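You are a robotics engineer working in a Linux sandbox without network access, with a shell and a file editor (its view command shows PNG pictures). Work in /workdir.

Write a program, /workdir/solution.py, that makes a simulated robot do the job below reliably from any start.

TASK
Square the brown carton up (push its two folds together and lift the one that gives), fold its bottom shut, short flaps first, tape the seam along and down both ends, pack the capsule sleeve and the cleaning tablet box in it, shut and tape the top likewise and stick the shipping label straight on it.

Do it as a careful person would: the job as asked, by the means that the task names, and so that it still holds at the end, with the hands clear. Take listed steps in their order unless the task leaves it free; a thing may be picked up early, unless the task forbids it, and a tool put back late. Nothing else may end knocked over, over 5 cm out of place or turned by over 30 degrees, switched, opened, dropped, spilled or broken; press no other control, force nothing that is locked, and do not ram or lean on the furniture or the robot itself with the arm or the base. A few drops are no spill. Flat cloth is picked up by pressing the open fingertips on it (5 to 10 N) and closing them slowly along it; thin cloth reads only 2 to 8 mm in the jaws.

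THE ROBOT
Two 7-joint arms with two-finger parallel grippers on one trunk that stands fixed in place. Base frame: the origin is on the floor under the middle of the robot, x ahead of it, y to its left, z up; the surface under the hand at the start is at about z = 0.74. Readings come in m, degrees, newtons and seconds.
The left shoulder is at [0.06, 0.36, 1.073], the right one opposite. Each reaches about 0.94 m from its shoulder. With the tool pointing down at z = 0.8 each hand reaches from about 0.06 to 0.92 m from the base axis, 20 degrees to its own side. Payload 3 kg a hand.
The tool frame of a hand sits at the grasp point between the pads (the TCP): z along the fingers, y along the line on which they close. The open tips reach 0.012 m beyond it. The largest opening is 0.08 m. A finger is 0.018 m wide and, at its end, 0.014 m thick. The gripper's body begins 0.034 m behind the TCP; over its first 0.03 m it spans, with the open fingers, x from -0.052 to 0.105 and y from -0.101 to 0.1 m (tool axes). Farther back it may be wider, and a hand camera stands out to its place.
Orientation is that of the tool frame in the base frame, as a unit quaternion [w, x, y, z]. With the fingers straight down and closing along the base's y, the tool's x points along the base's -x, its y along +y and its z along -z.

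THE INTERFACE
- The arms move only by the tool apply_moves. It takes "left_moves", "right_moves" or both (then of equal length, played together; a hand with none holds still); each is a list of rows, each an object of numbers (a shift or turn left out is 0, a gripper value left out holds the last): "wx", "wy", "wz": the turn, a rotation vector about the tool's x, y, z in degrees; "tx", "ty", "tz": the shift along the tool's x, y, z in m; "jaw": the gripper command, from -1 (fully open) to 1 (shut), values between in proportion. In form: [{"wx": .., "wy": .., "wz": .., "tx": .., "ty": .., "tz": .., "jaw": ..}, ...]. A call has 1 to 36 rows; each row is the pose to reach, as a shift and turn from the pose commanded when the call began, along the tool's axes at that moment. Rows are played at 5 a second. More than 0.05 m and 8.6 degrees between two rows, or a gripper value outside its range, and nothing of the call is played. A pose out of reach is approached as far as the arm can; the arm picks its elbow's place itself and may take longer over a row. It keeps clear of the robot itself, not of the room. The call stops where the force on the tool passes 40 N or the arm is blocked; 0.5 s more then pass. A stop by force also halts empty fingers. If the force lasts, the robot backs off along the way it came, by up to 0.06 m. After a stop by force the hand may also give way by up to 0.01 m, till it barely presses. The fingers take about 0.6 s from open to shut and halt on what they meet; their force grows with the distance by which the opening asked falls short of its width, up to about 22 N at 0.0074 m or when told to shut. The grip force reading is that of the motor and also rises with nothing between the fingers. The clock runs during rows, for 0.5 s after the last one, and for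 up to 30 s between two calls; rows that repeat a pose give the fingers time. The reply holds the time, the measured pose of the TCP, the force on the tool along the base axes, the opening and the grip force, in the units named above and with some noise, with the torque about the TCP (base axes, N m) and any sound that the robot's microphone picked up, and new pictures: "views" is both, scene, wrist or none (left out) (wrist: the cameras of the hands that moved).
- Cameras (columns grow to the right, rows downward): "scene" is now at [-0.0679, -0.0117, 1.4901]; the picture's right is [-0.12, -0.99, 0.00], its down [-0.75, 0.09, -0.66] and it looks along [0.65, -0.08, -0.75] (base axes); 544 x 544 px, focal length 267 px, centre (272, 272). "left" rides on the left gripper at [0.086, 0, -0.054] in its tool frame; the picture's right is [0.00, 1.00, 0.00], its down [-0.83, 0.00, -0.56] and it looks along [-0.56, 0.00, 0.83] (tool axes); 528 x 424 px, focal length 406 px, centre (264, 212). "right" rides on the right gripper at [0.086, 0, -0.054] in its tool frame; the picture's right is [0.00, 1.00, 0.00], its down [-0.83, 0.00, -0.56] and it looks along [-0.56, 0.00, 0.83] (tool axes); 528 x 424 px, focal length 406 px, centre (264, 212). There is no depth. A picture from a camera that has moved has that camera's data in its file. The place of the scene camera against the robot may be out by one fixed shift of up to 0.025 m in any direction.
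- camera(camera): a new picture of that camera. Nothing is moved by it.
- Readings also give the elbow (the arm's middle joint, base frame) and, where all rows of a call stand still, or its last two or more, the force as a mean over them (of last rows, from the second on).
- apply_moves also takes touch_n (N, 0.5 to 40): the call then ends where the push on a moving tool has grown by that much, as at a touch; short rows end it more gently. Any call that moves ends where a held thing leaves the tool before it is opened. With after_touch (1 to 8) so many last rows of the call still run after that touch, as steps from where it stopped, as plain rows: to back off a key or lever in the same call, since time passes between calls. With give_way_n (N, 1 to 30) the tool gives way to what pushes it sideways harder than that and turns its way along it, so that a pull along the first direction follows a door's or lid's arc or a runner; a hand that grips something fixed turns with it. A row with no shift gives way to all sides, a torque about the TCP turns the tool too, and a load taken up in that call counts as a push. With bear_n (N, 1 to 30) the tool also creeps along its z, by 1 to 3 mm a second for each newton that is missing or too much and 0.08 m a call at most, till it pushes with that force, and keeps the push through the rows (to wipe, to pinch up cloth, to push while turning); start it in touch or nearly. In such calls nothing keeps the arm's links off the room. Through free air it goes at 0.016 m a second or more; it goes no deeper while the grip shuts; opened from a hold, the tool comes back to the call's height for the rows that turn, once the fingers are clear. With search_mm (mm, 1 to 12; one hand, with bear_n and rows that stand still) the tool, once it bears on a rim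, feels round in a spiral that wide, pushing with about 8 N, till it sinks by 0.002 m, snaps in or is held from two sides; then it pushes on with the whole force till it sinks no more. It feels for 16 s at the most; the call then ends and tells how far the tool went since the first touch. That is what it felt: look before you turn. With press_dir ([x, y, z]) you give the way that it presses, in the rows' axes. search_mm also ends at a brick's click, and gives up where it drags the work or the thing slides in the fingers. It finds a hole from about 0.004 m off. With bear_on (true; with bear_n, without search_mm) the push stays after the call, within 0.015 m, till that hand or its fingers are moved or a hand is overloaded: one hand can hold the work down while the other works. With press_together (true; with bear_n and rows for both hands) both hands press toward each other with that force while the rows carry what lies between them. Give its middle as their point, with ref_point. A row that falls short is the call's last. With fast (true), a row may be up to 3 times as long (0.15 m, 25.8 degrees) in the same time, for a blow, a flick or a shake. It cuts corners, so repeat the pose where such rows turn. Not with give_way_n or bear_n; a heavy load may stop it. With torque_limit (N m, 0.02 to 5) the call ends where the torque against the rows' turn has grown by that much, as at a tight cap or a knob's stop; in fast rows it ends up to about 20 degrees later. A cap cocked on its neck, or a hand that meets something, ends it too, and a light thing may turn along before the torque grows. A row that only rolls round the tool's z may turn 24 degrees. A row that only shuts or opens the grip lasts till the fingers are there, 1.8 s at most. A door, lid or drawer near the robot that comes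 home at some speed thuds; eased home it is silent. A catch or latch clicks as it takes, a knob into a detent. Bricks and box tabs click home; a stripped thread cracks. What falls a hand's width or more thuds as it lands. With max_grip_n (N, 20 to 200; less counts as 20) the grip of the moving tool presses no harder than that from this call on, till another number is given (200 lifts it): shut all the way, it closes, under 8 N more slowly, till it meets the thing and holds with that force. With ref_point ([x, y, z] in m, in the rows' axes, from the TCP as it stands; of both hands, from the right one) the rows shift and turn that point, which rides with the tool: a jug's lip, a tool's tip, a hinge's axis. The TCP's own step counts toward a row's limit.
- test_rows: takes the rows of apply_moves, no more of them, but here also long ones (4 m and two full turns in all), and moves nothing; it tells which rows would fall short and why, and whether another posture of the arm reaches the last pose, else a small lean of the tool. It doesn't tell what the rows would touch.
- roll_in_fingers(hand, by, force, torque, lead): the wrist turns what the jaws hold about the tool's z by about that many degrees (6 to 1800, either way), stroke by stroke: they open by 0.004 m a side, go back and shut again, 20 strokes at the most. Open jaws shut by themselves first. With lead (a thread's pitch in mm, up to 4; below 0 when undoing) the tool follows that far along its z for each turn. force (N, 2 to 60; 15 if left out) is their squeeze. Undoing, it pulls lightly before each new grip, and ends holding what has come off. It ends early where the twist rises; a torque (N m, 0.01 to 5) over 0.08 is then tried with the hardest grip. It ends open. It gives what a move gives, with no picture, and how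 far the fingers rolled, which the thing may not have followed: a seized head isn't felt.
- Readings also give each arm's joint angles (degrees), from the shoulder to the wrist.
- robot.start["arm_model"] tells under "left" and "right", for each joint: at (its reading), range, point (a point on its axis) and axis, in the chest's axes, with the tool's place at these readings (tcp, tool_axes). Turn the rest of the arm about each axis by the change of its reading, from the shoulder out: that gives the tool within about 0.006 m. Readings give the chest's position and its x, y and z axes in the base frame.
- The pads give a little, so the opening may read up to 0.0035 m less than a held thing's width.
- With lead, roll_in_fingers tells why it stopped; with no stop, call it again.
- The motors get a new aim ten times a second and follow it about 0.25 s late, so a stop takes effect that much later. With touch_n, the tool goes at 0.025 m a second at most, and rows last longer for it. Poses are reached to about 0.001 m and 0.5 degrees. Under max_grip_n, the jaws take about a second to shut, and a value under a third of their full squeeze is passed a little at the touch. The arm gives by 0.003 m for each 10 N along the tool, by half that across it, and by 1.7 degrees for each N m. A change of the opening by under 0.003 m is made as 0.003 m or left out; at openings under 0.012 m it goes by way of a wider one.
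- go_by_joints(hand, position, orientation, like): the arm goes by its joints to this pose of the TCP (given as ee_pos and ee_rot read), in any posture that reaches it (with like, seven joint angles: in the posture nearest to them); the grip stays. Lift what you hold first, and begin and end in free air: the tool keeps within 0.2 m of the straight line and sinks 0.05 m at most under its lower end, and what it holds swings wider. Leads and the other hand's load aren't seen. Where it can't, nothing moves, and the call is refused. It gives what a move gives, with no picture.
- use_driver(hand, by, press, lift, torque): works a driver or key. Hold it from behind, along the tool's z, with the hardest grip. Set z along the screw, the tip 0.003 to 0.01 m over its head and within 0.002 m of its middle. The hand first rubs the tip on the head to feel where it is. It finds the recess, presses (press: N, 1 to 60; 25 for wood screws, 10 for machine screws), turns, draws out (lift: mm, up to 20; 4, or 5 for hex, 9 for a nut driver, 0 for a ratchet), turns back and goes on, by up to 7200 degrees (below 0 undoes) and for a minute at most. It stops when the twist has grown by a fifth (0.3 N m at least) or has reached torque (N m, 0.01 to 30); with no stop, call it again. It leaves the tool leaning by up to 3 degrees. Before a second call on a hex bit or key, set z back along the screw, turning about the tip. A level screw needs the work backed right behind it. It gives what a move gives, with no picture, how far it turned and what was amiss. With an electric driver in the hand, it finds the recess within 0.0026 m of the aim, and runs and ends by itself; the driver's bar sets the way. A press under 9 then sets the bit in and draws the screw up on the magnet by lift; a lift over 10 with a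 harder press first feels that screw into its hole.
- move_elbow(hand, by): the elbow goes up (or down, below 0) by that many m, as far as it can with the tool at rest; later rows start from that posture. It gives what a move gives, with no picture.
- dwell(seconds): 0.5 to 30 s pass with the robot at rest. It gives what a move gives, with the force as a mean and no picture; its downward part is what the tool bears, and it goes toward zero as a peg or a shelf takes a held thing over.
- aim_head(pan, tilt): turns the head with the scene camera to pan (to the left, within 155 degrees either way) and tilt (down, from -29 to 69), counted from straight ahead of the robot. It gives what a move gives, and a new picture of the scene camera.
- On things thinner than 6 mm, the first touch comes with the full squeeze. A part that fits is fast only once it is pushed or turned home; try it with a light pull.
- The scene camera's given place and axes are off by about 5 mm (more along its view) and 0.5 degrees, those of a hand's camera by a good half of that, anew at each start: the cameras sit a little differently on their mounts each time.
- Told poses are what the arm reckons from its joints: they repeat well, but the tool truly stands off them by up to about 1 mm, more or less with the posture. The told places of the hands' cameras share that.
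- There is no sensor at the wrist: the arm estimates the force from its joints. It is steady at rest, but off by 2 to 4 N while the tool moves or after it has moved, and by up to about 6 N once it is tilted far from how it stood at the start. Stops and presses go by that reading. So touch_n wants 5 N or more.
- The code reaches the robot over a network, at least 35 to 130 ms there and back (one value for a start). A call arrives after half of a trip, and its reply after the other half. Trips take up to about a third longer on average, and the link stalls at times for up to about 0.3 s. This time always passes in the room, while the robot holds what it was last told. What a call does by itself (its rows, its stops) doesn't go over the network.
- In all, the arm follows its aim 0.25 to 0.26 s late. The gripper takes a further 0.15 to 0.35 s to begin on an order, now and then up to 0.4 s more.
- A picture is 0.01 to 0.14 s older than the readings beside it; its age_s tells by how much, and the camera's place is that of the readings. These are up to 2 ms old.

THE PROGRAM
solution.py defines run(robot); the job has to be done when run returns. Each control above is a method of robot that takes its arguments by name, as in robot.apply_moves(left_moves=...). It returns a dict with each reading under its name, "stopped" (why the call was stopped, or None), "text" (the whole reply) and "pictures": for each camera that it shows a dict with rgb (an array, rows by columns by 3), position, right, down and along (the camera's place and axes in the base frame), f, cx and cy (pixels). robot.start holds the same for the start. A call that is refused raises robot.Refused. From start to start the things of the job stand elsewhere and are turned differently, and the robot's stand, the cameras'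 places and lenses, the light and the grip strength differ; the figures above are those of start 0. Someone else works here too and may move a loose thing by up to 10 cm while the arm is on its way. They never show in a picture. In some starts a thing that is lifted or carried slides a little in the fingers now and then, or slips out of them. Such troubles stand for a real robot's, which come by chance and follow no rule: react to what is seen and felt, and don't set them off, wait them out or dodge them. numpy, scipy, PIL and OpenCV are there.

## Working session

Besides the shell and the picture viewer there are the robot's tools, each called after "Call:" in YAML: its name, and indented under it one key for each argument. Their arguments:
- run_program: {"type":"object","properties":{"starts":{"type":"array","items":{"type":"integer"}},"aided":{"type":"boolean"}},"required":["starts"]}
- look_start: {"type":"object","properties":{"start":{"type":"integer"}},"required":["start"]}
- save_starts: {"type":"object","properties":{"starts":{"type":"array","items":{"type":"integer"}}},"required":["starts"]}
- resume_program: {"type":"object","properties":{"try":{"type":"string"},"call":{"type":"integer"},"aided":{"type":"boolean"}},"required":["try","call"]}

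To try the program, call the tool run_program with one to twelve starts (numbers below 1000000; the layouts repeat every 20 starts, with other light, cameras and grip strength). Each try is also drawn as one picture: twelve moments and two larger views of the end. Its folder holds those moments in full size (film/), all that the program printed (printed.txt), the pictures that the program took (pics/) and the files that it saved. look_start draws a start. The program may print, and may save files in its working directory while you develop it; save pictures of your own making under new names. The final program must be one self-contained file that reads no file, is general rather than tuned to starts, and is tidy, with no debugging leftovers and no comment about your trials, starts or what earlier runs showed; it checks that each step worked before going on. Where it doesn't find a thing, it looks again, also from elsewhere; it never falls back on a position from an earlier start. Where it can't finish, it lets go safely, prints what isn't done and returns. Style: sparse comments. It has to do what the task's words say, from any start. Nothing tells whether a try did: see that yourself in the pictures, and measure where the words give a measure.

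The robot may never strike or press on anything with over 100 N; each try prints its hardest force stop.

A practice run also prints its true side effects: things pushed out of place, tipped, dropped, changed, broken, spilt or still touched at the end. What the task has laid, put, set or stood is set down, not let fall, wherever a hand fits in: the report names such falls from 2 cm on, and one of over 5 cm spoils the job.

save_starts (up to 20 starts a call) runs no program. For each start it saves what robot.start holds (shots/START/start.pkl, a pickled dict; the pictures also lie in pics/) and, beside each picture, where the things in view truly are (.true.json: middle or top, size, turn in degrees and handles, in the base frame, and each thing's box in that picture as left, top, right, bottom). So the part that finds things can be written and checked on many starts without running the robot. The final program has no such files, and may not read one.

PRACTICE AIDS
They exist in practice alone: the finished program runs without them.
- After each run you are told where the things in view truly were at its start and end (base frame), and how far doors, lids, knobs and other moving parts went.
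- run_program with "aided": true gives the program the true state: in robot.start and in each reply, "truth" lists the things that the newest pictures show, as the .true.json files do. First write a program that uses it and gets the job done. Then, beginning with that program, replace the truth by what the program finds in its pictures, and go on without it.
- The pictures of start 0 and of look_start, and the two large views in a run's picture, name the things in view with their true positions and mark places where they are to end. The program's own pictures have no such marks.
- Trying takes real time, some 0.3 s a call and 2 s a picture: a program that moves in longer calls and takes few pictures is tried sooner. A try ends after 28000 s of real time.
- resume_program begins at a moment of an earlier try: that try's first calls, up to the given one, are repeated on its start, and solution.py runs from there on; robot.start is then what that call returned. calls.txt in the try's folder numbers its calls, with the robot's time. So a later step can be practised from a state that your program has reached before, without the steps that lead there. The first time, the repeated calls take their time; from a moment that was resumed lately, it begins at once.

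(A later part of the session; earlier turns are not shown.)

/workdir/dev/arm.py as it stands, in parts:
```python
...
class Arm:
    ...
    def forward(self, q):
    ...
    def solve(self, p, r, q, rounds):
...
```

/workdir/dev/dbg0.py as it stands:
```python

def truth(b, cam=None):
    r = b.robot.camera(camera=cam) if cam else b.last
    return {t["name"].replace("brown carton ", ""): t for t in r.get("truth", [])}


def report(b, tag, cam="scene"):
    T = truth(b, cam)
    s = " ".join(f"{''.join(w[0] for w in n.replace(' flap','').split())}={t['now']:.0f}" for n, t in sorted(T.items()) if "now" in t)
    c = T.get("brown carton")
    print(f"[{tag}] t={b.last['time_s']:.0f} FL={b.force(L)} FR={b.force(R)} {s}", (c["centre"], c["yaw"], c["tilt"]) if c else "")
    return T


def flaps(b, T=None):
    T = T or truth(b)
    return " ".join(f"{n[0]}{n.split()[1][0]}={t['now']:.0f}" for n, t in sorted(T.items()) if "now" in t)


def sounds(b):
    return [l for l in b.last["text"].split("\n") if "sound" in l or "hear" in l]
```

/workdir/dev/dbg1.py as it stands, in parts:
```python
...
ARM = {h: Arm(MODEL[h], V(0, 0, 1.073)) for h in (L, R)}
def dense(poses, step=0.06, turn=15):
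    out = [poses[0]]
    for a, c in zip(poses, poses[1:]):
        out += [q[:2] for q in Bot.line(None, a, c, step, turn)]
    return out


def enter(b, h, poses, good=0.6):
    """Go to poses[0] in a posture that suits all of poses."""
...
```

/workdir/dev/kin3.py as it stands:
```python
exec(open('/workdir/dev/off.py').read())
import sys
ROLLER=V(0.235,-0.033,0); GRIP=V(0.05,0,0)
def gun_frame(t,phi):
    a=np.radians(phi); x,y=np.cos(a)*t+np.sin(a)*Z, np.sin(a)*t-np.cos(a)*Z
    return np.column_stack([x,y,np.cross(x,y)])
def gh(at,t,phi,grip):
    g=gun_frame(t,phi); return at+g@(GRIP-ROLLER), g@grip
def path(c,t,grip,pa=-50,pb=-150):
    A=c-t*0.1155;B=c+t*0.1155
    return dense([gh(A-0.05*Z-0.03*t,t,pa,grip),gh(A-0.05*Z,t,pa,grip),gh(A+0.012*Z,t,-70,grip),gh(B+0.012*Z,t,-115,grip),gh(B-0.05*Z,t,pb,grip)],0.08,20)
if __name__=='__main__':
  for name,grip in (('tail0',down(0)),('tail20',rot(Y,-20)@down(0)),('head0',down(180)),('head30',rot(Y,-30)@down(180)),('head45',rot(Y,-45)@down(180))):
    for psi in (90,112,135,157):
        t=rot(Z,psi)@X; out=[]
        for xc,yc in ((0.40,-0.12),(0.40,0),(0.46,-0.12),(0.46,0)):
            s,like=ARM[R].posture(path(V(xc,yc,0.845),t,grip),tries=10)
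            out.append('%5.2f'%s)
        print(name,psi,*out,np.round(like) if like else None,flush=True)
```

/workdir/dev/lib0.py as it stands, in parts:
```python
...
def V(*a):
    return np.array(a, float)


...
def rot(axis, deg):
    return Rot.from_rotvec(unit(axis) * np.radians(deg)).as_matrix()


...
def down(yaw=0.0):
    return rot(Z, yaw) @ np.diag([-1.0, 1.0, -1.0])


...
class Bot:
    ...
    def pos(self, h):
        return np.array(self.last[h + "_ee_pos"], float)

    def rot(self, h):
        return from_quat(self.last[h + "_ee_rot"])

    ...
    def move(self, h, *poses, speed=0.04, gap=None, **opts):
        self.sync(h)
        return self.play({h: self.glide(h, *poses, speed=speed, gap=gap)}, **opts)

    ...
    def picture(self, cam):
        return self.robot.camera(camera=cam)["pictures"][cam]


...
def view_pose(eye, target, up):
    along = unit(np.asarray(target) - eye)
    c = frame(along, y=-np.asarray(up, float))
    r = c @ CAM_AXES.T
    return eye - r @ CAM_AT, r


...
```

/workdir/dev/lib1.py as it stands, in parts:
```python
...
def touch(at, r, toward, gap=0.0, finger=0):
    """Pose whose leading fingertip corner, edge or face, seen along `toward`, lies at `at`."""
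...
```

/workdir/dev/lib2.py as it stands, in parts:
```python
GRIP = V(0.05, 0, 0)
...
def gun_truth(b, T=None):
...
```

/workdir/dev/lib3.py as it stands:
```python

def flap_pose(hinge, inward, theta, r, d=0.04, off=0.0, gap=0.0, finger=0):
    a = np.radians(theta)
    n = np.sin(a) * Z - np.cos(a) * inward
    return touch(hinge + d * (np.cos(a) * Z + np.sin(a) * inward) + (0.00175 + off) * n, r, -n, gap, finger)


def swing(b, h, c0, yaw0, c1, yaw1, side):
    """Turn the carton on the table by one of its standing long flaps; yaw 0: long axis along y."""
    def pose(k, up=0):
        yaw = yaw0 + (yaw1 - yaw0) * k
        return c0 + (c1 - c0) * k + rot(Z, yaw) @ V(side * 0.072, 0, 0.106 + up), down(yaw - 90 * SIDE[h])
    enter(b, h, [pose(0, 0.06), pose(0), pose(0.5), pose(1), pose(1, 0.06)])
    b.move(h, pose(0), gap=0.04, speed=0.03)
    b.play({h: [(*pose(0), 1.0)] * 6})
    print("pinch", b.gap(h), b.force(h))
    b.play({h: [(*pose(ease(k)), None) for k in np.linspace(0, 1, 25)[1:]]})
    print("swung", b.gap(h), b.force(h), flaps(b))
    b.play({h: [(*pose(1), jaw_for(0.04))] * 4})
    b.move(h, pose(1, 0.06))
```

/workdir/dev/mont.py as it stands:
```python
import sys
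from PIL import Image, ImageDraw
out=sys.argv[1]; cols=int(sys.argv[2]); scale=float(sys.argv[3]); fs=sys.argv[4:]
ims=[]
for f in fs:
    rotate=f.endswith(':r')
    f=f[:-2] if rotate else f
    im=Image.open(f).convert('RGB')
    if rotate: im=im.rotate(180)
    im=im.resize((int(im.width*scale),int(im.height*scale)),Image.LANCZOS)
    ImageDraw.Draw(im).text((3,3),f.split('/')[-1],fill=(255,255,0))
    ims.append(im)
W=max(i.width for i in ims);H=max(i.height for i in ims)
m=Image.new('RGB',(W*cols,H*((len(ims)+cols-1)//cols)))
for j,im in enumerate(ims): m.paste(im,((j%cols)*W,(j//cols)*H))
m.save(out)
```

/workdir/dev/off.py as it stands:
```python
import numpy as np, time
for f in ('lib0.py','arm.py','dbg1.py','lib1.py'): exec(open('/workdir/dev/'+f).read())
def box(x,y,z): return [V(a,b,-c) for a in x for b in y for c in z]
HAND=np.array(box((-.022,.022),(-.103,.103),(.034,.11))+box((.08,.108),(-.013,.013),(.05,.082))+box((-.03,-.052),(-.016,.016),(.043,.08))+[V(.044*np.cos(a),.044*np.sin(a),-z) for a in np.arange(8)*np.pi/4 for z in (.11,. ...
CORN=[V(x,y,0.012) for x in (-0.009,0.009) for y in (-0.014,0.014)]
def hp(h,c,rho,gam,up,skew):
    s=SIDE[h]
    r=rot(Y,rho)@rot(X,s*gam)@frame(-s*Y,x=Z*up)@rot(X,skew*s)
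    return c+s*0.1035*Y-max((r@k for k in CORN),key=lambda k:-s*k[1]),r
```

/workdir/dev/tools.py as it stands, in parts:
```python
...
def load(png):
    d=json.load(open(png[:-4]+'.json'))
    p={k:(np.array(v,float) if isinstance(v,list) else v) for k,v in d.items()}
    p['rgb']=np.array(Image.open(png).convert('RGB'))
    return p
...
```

View /workdir/pics/a.png

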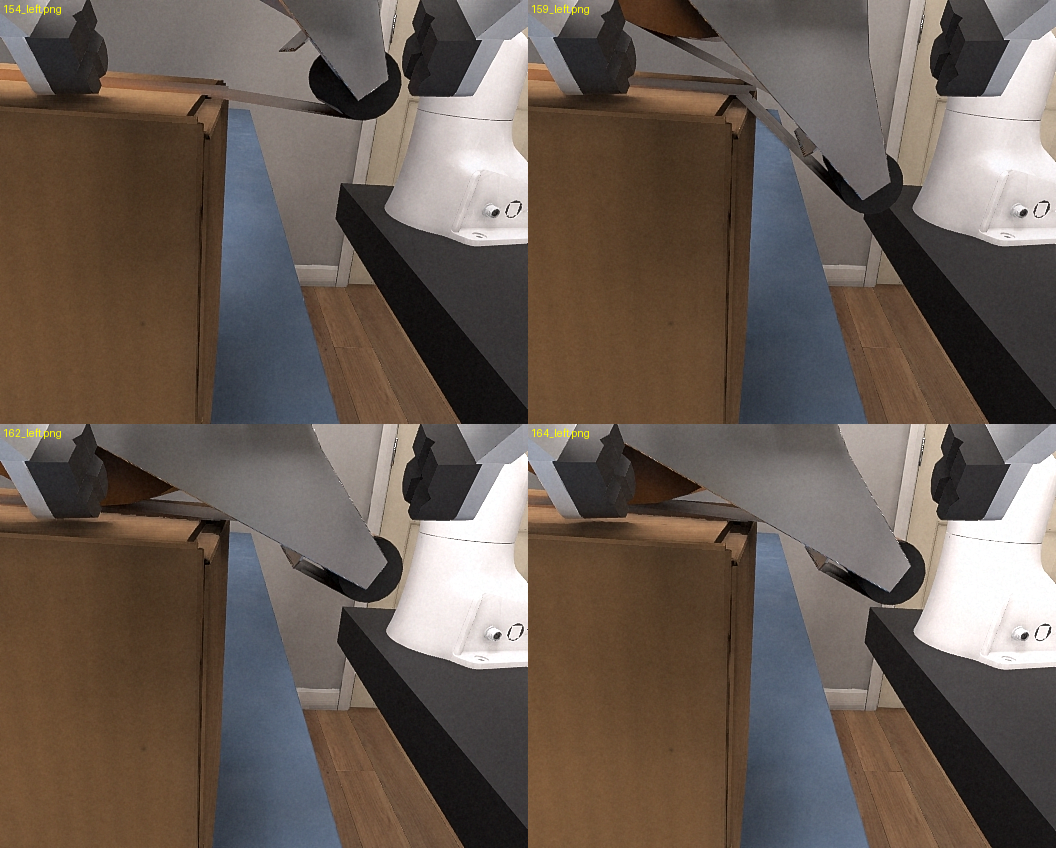

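```bash
cd /workdir/dev
cat > e1.py <<'E'

def run(robot):
    b = Bot(robot)
    b.move(R, (b.pos(R) + V(0, 0, 0.1), None), (b.pos(R) + V(0.2, -0.25, 0.1), None), speed=0.03)
    print(gun_truth(b, report(b, "")))
    b.move(L, (b.pos(L) + V(0, 0.03, 0.12), None))
    enter(b, L, [view_pose(V(0.24, 0.03, 1.0), V(0.37, -0.03, 0.89), (0, 0, 1))])
    b.picture(L)
    b.move(L, (b.pos(L) + V(0.1, 0, 0.12), None))
    enter(b, L, [view_pose(V(0.67, 0.1, 1.03), V(0.55, -0.03, 0.89), (0, 0, -1))])
    b.picture(L)
    print(list(truth(b)))
E
../mk.sh lib0.py arm.py dbg0.py dbg1.py lib1.py lib2.py lib3.py e1.py; tail -1 ../runs/043_start14/calls.txt
```

```text
ok
128 389.5 s camera
```

Call:
resume_program:
  try: "043_start14"
  call: 128
  aided: true

```text
start 14: the program ran to its end; ended at 407 s after 8 calls; force stops 2, the hardest at 42 N; side effects: tape gun is still touched; picture: runs/044_start14/film.png
truly, at the start (base frame, m): capsule sleeve middle [0.65, -0.02, 0.76], turned -87.0 degrees; brown carton inside top [0.4, -0.05, 0.813], turned -90.0 degrees; cleaning tablet box middle [0.61, -0.207, 0.757], turned 77.0 degrees; shipping label middle [0.595, 0.21, 0.815], turned -90.0 degrees; long dark post middle [0.615, 0.405, 0.832], turned -90.0 degrees; label feeder middle [0.621, 0.21, 0.777], turned -90.0 degrees; long dark post middle [0.615, 0.455, 0.832], turned -90.0 degrees; short pale post middle [0.615, 0.505, 0.818], turned -90.0 degrees; brown carton back top flap middle [0.531, -0.19, 0.751], turned to 0.0 degrees (shut 90.0, open 0.0); post rack middle [0.615, 0.48, 0.758], turned -90.0 degrees; brown carton back wall middle [0.445, -0.19, 0.751], turned to 178.0 degrees (shut 90.0, open 0.0); short pale post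 middle [0.615, 0.555, 0.818], turned -90.0 degrees; red tape gun middle [0.509, -0.426, 0.769], turned 10.0 degrees; brown carton back bottom flap middle [0.359, -0.19, 0.751], turned to 0.0 degrees (shut 90.0, open 0.0); brown carton front top flap middle [0.531, -0.05, 0.742], turned to 0.0 degrees (shut 90.0, open 0.0); brown carton left top flap middle [0.527, -0.02, 0.748], turned to 0.0 degrees (shut 90.0, open 0.0)
truly, at the end (base frame, m): brown carton middle [0.455, -0.103, 0.861], turned 0.0 degrees; capsule sleeve middle [0.65, -0.02, 0.76], turned -87.0 degrees; brown carton inside top [0.455, -0.031, 0.906], turned 0.0 degrees; cleaning tablet box middle [0.61, -0.207, 0.757], turned 77.0 degrees; shipping label middle [0.595, 0.21, 0.815], turned -90.0 degrees; red tape gun middle [0.602, -0.281, 1.108], turned -179.0 degrees; brown carton right bottom flap middle [0.522, -0.031, 0.908], turned to 90.0 degrees (shut 90.0, open 0.0); brown carton right wall middle [0.558, -0.032, 0.861], turned to 88.9 degrees (shut 90.0, open 0.0); brown carton back bottom flap middle [0.458, 0.005, 0.912], turned to 90.3 degrees (shut 90.0, open 0.0); brown carton front bottom flap middle [0.455, -0.067, 0.912], turned to 90.3 degrees (shut 90.0, open 0.0); brown carton back wall middle [0.458, 0.041, 0.861], turned to 91.1 degrees (shut 90.0, open 0.0); brown carton right top flap middle [0.558, -0.032, 0.779], turned to 0.0 degrees (shut 90.0, open 0.0); brown carton left bottom flap middle [0.39, -0.032, 0.908], turned to 90.0 degrees (shut 90.0, open 0.0); brown carton back top flap middle [0.458, 0.04, 0.775], turned to 0.8 degrees (shut 90.0, open 0.0); label feeder middle [0.621, 0.21, 0.777], turned -90.0 degrees; brown carton left wall middle [0.354, -0.031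, 0.861], turned to 88.9 degrees (shut 90.0, open 0.0)
truly, parts that move: brown carton back top flap turns from 90 (shut) to 0 (open) degrees: 0 at the start, 0 to 2.2 on the way, 0.8 at the end; brown carton back wall turns from 90 (shut) to 0 (open) degrees: 178 at the start, 91.1 to 178 on the way, 91.1 at the end; brown carton back bottom flap turns from 90 (shut) to 0 (open) degrees: 0 at the start, 0 to 90.3 on the way, 90.3 at the end; brown carton front top flap turns from 90 (shut) to 0 (open) degrees: 0 at the start, 0 to 0 on the way, 0 at the end; brown carton left top flap turns from 90 (shut) to 0 (open) degrees: 0 at the start, 0 to 0 on the way, -0 at the end; brown carton right bottom flap turns from 90 (shut) to 0 (open) degrees: 90 at the start, 90 to 90 on the way, 90 at the end; brown carton right wall turns from 90 (shut) to 0 (open) degrees: 88.9 at the start, 88.9 to 88.9 on the way, 88.9 at the end; brown carton front bottom flap turns from 90 (shut) to 0 (open) degrees: 90.3 at the start, 90.3 to 90.3 on the way, 90.3 at the end
[] t=394 FL=[-1.3  1.5  1.2] FR=[ 1.2 -2.6 -3.7] bb=90 bw=91 fb=90 lb=90 lt=-0 lw=89 
sag -1.5 yaw -0.2 handle [-53.  -0.  -1.]
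enter left joints 0.40 > -0.30 [ -13.  -52.  104.  160. -111.   38.   14.]
enter left joints 1.50 > -145.18 [  26.   21.    1.   99.   18.   65. -114.]
['brown carton', 'inside', 'cleaning tablet box', 'red tape gun', 'back bottom flap', 'front bottom flap', 'back wall', 'left bottom flap', 'back top flap', 'left wall', 'leaflet', 'left top flap']
```

```bash
cd /workdir; python3 dev/mont.py pics/a.png 2 1 $(ls runs/044_start14/pics/*left.png | tail -2)
```

```text
(no output)
```

View /workdir/pics/a.png

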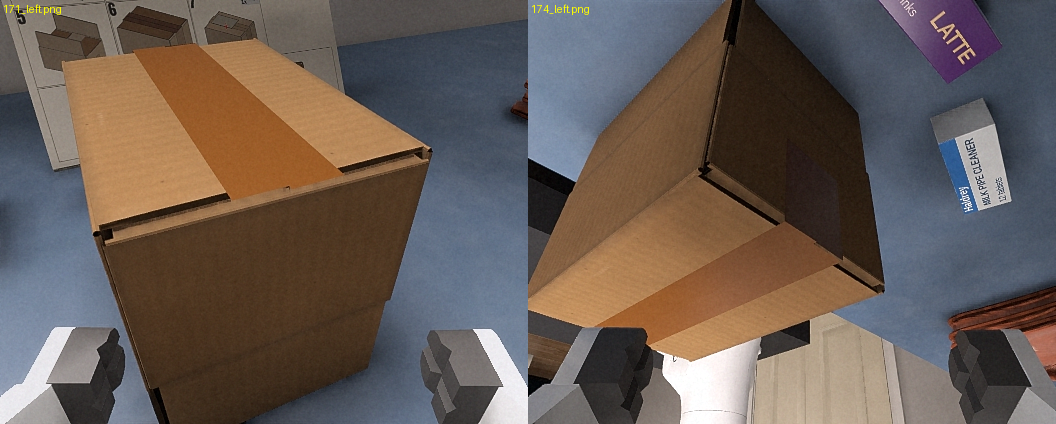

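```bash
cd /workdir/dev
cat map.py | head -20; python3 - <<'E'
import json,glob
for i in range(20):
    T={}
    for f in glob.glob(f'/workdir/shots/{i}/pics/*.true.json'):
        d=json.load(open(f)); d=d if isinstance(d,list) else d.get('things',d)
        for t in d: T[t['name']]=t
    g=lambda n,k='centre':[round(v,2) for v in (T[n].get(k) or T[n].get('top'))[:2]]+[round(T[n]['yaw'])] if n in T else None
    print(i,'leaf',g('leaflet'),'feed',g('label feeder'),'slv',g('capsule sleeve'),'box',g('cleaning tablet box'),'gun',[round(v,2) for v in T['red tape gun']['handles'][0][:2]] if 'red tape gun' in T else None,'ctn',g('brown carton'))
print(T['leaflet'])
E
```

```text
import json,glob,numpy as np
from PIL import Image, ImageDraw
S=330
def things(i):
    T={}
    for f in sorted(glob.glob(f'/workdir/shots/{i}/pics/*.true.json')):
        for t in json.load(open(f))['things']: T[t['name']]=t
    return T
if __name__=='__main__':
  M=Image.new('RGB',(4*430,5*270),'white')
  for i in range(20):
    im=Image.new('RGB',(426,266),(225,230,240)); d=ImageDraw.Draw(im)
    def px(x,y): return (213-y*S, 266-(x-0.18)*S)
    for g in np.arange(-0.6,0.61,0.1): d.line([px(0,g),px(1,g)],fill=(150,150,150) if abs(g)<1e-6 else (205,205,215))
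    for g in np.arange(0.2,1,0.1): d.line([px(g,-1),px(g,1)],fill=(150,150,150) if abs(g-0.5)<1e-6 else (205,205,215))
    def rect(c,s,yaw,col):
        a=np.radians(yaw); u=np.array([np.cos(a),np.sin(a)]); v=np.array([-u[1],u[0]])
        d.polygon([px(*(np.array(c[:2])+u*s[0]/2*k+v*s[1]/2*l)) for k,l in ((1,1),(1,-1),(-1,-1),(-1,1))],outline=col)
    T=things(i)
    for n,t in T.items():
0 leaf [0.86, -0.21, -89] feed [0.56, 0.15, -104] slv [0.69, -0.08, 74] box [0.66, -0.28, -146] gun [0.47, -0.48] ctn [0.43, -0.1, -95]
1 leaf [0.8, -0.14, -97] feed [0.5, 0.31, -96] slv [0.6, 0.11, -64] box [0.61, -0.18, -57] gun None ctn None
2 leaf None feed [0.45, 0.16, -120] slv [0.58, -0.05, -64] box [0.61, -0.3, 63] gun [0.36, -0.52] ctn None
3 leaf [0.82, -0.15, -86] feed [0.66, 0.26, -71] slv [0.66, 0.07, 103] box [0.57, -0.22, -79] gun None ctn [0.47, 0.07, -117]
4 leaf None feed [0.62, 0.16, -115] slv [0.43, 0.24, 18] box [0.66, -0.22, -37] gun [0.47, -0.39] ctn None
5 leaf None feed [0.71, 0.17, -102] slv [0.49, 0.01, -178] box [0.64, -0.12, -69] gun [0.4, -0.49] ctn None
6 leaf None feed [0.44, 0.26, -129] slv [0.61, -0.06, 70] box [0.57, -0.26, -141] gun [0.49, -0.44] ctn [0.4, -0.1, -105]
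7 leaf None feed [0.45, 0.2, -102] slv [0.58, 0.01, -70] box [0.63, -0.2, -69] gun [0.35, -0.44] ctn None
8 leaf [0.87, 0.09, -97] feed [0.61, 0.3, -95] slv [0.59, 0.07, 122] box [0.68, -0.08, 78] gun [0.45, -0.35] ctn None
9 leaf [0.77, -0.12, -90] feed [0.57, 0.21, -90] slv [0.55, -0.04, -96] box [0.59, -0.16, -174] gun [0.37, -0.46] ctn None
10 leaf [0.82, -0.12, -90] feed [0.62, 0.21, -90] slv [0.54, 0.11, -180] box [0.63, -0.13, -94] gun [0.42, -0.46] ctn None
11 leaf [0.82, -0.17, -90] feed [0.62, 0.16, -90] slv [0.48, 0.17, -106] box [0.63, -0.17, 64] gun [0.42, -0.51] ctn None
12 leaf None feed [0.68, 0.21, -123] slv [0.69, -0.05, -76] box [0.69, -0.27, 94] gun None ctn None
13 leaf None feed [0.54, 0.19, -80] slv [0.61, -0.06, -119] box [0.62, -0.23, -96] gun [0.34, -0.49] ctn [0.39, -0.04, -100]
14 leaf None feed [0.62, 0.21, -90] slv [0.65, -0.02, -87] box [0.61, -0.21, 77] gun [0.42, -0.46] ctn None
15 leaf [0.79, -0.16, -87] feed [0.52, 0.18, -65] slv [0.59, -0.03, -98] box [0.61, -0.25, 132] gun [0.34, -0.43] ctn None
16 leaf None feed [0.62, 0.27, -94] slv [0.71, 0.1, 95] box [0.66, -0.16, -107] gun [0.46, -0.33] ctn None
17 leaf [0.81, -0.06, -95] feed [0.72, 0.27, -62] slv [0.51, 0.14, -5] box [0.63, -0.13, -57] gun [0.49, -0.4] ctn None
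18 leaf None feed [0.69, 0.19, -90] slv [0.47, 0.13, 164] box [0.71, -0.26, 133] gun None ctn None
19 leaf None feed [0.56, 0.28, -57] slv [0.71, 0.15, -70] box [0.7, -0.17, 49] gun [0.48, -0.35] ctn [0.49, 0.05, -67]Traceback (most recent call last):
  File "<stdin>", line 9, in <module>
KeyError: 'leaflet'
```

View /workdir/pics/map.png

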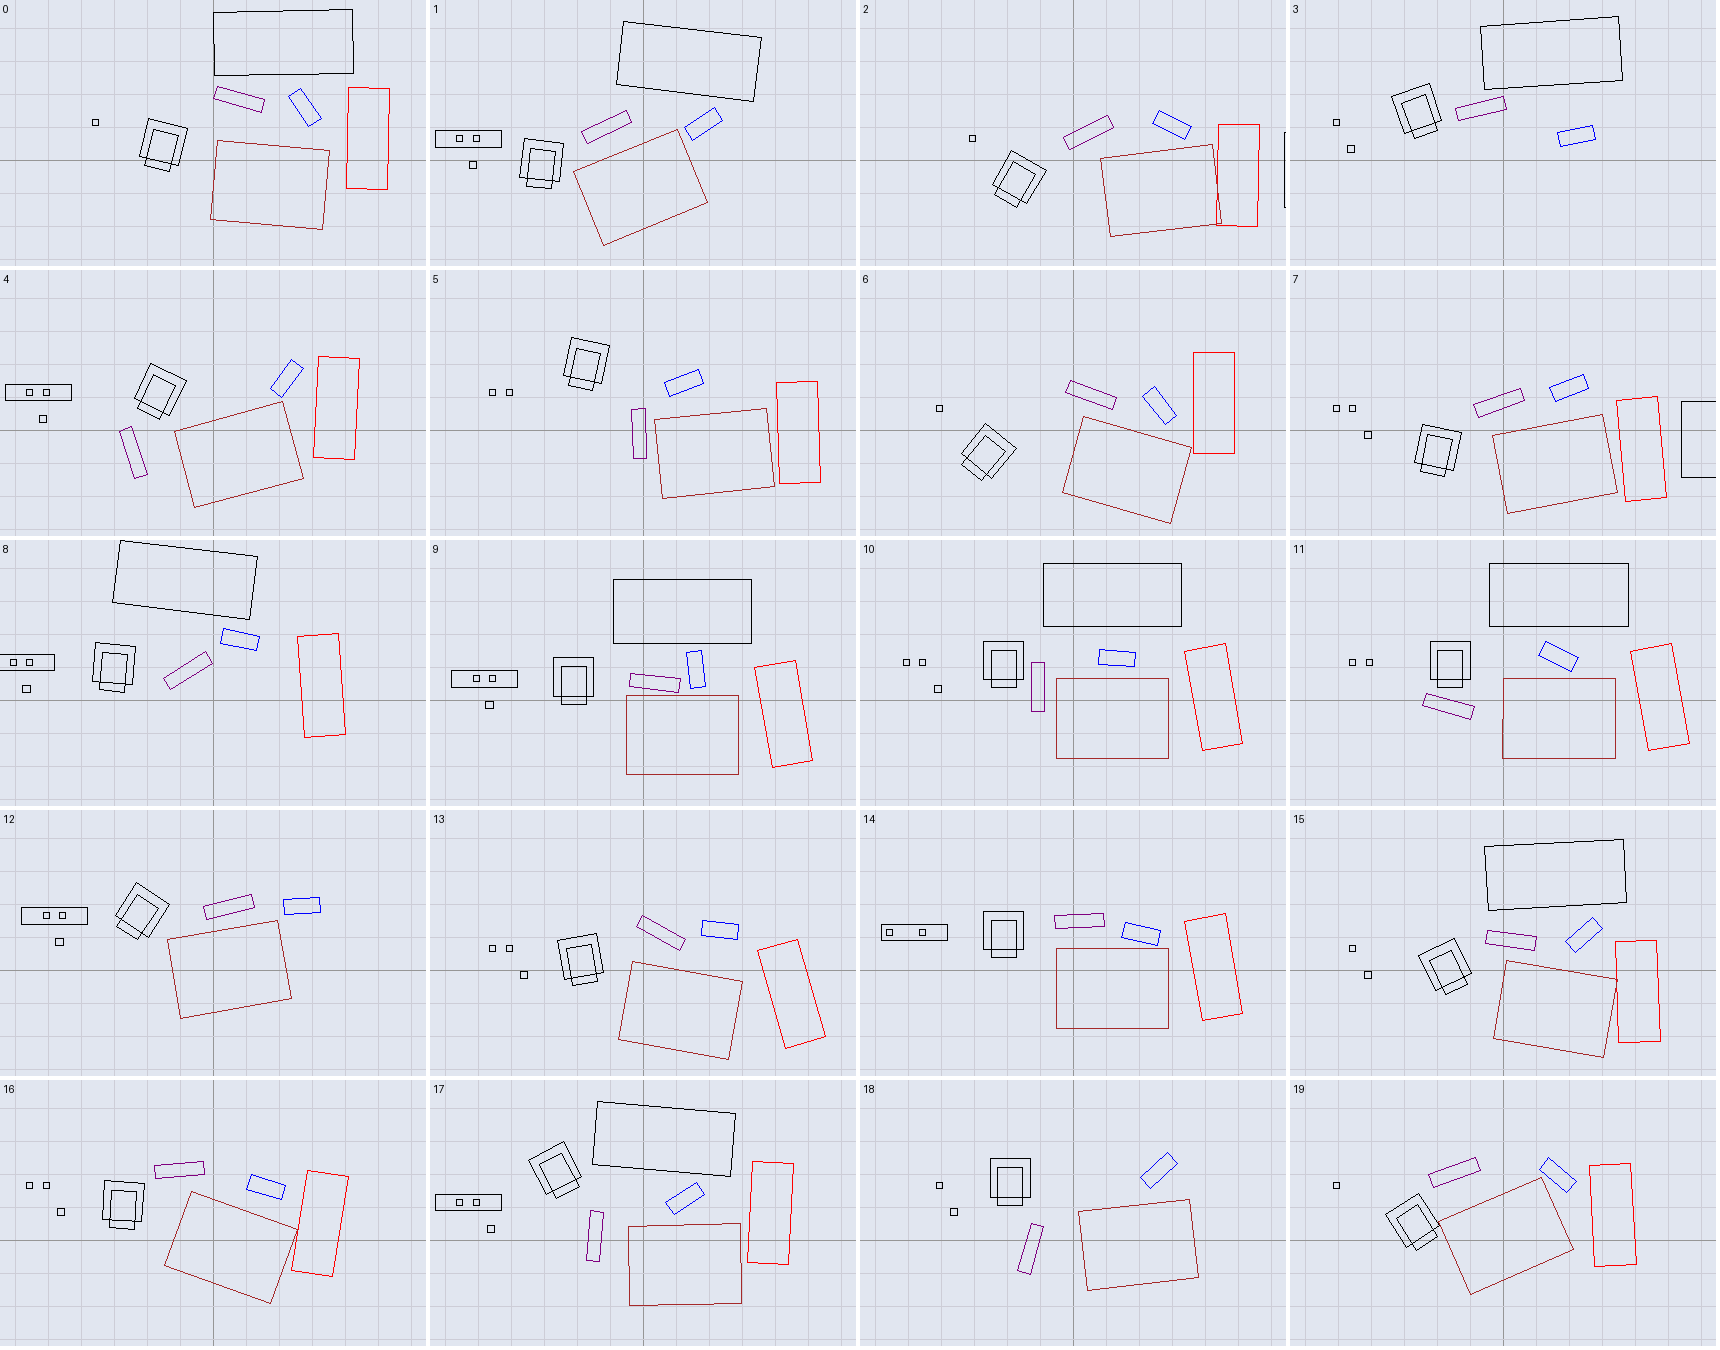

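```bash
cd /workdir/dev; cat > kin5.py <<'E'
exec(open('/workdir/dev/kin3.py').read().split("if __name__")[0])
def seg(a,b,r,n): return [(*(a+(b-a)*k),r) for k in np.linspace(0,1,n)]
def spheres(h,q):
    p,r,pts,_=ARM[h].forward(q); T=lambda *v:p+r@V(*v)
    return np.array(seg(pts[0],pts[2],.065,5)+seg(pts[3],pts[4],.06,8)+seg(pts[4],T(0,0,-.207),.055,3)+seg(T(0,0,-.207),T(0,0,-.12),.046,3)
      +seg(T(0,-.08,-.057),T(0,.08,-.057),.024,7)+seg(T(0,-.08,-.088),T(0,.08,-.088),.024,7)+seg(T(.094,0,-.066),T(.094,0,-.066),.022,1)+seg(T(-.036,0,-.06),T(-.036,0,-.06),.022,1)+seg(T(0,0,0),T(0,0,-.03),.016,2))
def gunsph(p,r,HOLD):
    g=r@HOLD.T; T=lambda *v:p+g@(V(*v)-GRIP)
    return np.array([(*T(.13+.03*np.cos(a),.026+.03*np.sin(a),0),.031) for a in np.arange(8)*np.pi/4]+seg(T(.235,-.033,-.015),T(.235,-.033,.015),.014,3)+seg(T(.22,-.025,-.015),T(.1,-.01,-.015),.016,5)+seg(T(-.05,0,0),T(.07,0,0),.016,5))
def clear(a,b): return (np.linalg.norm(a[:,None,:3]-b[None,:,:3],axis=2)-a[:,None,3]-b[None,:,3]).min()
def margin(h,q): A=ARM[h]; return np.degrees(np.minimum(q-A.low,A.high-q)).min()
HOLD=rot(Y,-17.5)@down(0)
def tpath(c,t):
    A=c-t*0.1155;B=c+t*0.1155
    return [gh(A-0.055*Z-0.03*t,t,-85,HOLD),gh(A-0.055*Z,t,-85,HOLD),gh(A+0.012*Z,t,-85,HOLD),gh(c-0.04*t+0.012*Z,t,-85,HOLD),gh(c+0.03*t+0.012*Z,t,-110,HOLD),gh(B+0.012*Z,t,-141,HOLD),gh(B-0.055*Z,t,-141,HOLD),gh(B-0.075*Z+0.015*t,t,-110,HOLD)]
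if __name__=='__main__':
  for psi in (200,215,225,240,255):
    t=rot(Z,psi)@X; u=np.cross(t,Z)
    for c in (V(0.38,-0.12,0.845),V(0.38,0,0.914),V(0.5,-0.15,0.914),V(0.5,0,0.845)):
        P=tpath(c,t); q=np.radians([10,35,5,100,70,100,70]); m=[];xs=0;qs=[]
        for a,b_ in zip([P[0]]+P,P):
            for p,r in dense([a,b_]): q,miss,pts,jac=ARM[R].solve(p,r,q,60)
            m.append(margin(R,q) if miss<1e-3 else -miss*1000); s=spheres(R,q); xs=max(xs,(s[:,0]+s[:,3]-0.72*np.clip(s[:,2]-s[:,3]*0.6-0.74,0,1)+np.where(s[:,2]-s[:,3]>1.01,-9,0)).max()); qs.append(q)
        # left: straddle at B end, then side hold
        ps=touch(c+0.07*t,rot(Z,psi-180)@rot(Y,-10)@down(0),-Z,0.036); ql,ms,_,_=ARM[L].solve(*ps,np.radians([50,10,0,130,0,50,0]),80)
        c1=min(clear(np.vstack([spheres(R,qs[i]),gunsph(*P[i],HOLD)]),spheres(L,ql)) for i in range(4))
        p2=touch(c+0.055*u,rot(Z,psi-180)@rot(X,-35)@down(0),-Z,0); q2,ms2,_,_=ARM[L].solve(*p2,ql,80)
        c2=min(clear(np.vstack([spheres(R,qs[i]),gunsph(*P[i],HOLD)]),spheres(L,q2)) for i in range(3,8))
        print(psi,c,'minmargin %.0f'%min(m),'foot>%.2f'%xs,np.degrees(qs[1]).round(),np.degrees(qs[6]).round(),'L %.0f %.3f | %.0f %.3f'%(margin(L,ql)-ms*1e3,c1,margin(L,q2)-ms2*1e3,c2))
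E
python3 kin5.py
```

```text
200 [ 0.38  -0.12   0.845] minmargin -762 foot>0.52 [ 11.  21.   2. 119.  72.  82.  45.] [108. -44. 164. 174. 164. -33. 119.] L 24 0.044 | 11 -0.036
200 [0.38  0.    0.914] minmargin -355 foot>0.41 [ 19.  19.   7. 112.  77.  74.  57.] [-146.  -94. -102.  174.    2.  179.   42.] L 28 0.044 | 7 -0.036
200 [ 0.5   -0.15   0.914] minmargin -13 foot>0.53 [ 7. 32. -0. 93. 67. 92. 59.] [-10. -29.  -9. 174.  62.  90. -21.] L 37 0.044 | 34 -0.036
200 [0.5   0.    0.845] minmargin -3 foot>0.64 [17. 44.  5. 83. 73. 79. 60.] [ 17.  -8.   6. 171. 103.  76. -35.] L 42 0.044 | 23 -0.036
215 [ 0.38  -0.12   0.845] minmargin -48 foot>0.52 [ 14.  26.   4. 110.  63.  89.  46.] [-33. -15.  10. 174.  45.  93. -42.] L 12 0.044 | 7 -0.036
215 [0.38  0.    0.914] minmargin -103 foot>0.40 [ 21.  27.   9. 100.  68.  84.  58.] [-21. -55.  37. 174.  88. 115. -16.] L 14 0.044 | 7 -0.036
215 [ 0.5   -0.15   0.914] minmargin 16 foot>0.52 [  9.  39.   3.  81.  60. 102.  59.] [ -7. -10. -15. 158.  46. 100. -27.] L 24 0.003 | 27 -0.036
215 [0.5   0.    0.845] minmargin 11 foot>0.64 [19. 53.  6. 67. 64. 91. 64.] [  8.   0.  -0. 160.  74.  84. -34.] L 28 0.041 | 12 -0.036
225 [ 0.38  -0.12   0.845] minmargin 6 foot>0.53 [ 16.  30.   5. 105.  57.  94.  46.] [ -4.  -5. -19. 167.  35.  93. -40.] L 4 0.044 | -0 -0.036
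225 [0.38  0.    0.914] minmargin 1 foot>0.39 [22. 32. 10. 93. 62. 90. 59.] [  8. -26.  -7. 173.  58.  93. -22.] L 5 0.044 | 5 -0.036
225 [ 0.5   -0.15   0.914] minmargin 28 foot>0.51 [ 10.  43.   5.  73.  56. 108.  59.] [-10.  -0. -12. 146.  38. 107. -31.] L 15 -0.032 | 17 -0.036
225 [0.5   0.    0.845] minmargin -1044 foot>0.64 [ 28.  94.  70.   6.   1. 116.  86.] [ -63.   90.   76.  124.  164.  -33. -150.] L 20 -0.080 | 8 -0.070
240 [ 0.38  -0.12   0.845] minmargin 23 foot>0.52 [ 19.  34.   8.  98.  49. 101.  45.] [ -5.   7. -13. 151.  26. 100. -44.] L -0 0.044 | -0 -0.036
240 [0.38  0.    0.914] minmargin 18 foot>0.36 [ 25.  39.  12.  81.  55. 100.  60.] [  4.  -8.  -4. 156.  44. 103. -29.] L -17 0.006 | -276 -0.021
240 [ 0.5   -0.15   0.914] minmargin 42 foot>0.48 [ 13.  49.   8.  63.  49. 118.  58.] [-13.  13.  -5. 127.  28. 116. -35.] L 3 -0.075 | -0 -0.036
240 [0.5   0.    0.845] minmargin -1359 foot>0.61 [ 23.  90.  68.   8.  -0. 118.  82.] [-164.   99.  -79.    6. -102.   99. -209.] L 8 -0.082 | -0 -0.051
255 [ 0.38  -0.12   0.845] minmargin 39 foot>0.49 [ 22.  37.  11.  93.  41. 107.  43.] [ -6.  16.  -6. 135.  18. 107. -45.] L -0 0.043 | -0 -0.036
255 [0.38  0.    0.914] minmargin 36 foot>0.36 [ 28.  45.  15.  71.  47. 110.  60.] [  0.   6.   2. 138.  32. 111. -33.] L -0 -0.046 | -0 -0.036
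255 [ 0.5   -0.15   0.914] minmargin 34 foot>0.48 [ 17.  54.  10.  54.  41. 128.  55.] [-16.  25.   3. 107.  18. 124. -38.] L -0 -0.086 | -0 -0.036
255 [0.5   0.    0.845] minmargin -1109 foot>0.57 [ 27.  89.  64.   8.  -0. 128.  77.] [ 96. -15. 140.   6. 164. 102. 119.] L -0 -0.092 | -0 -0.059
```

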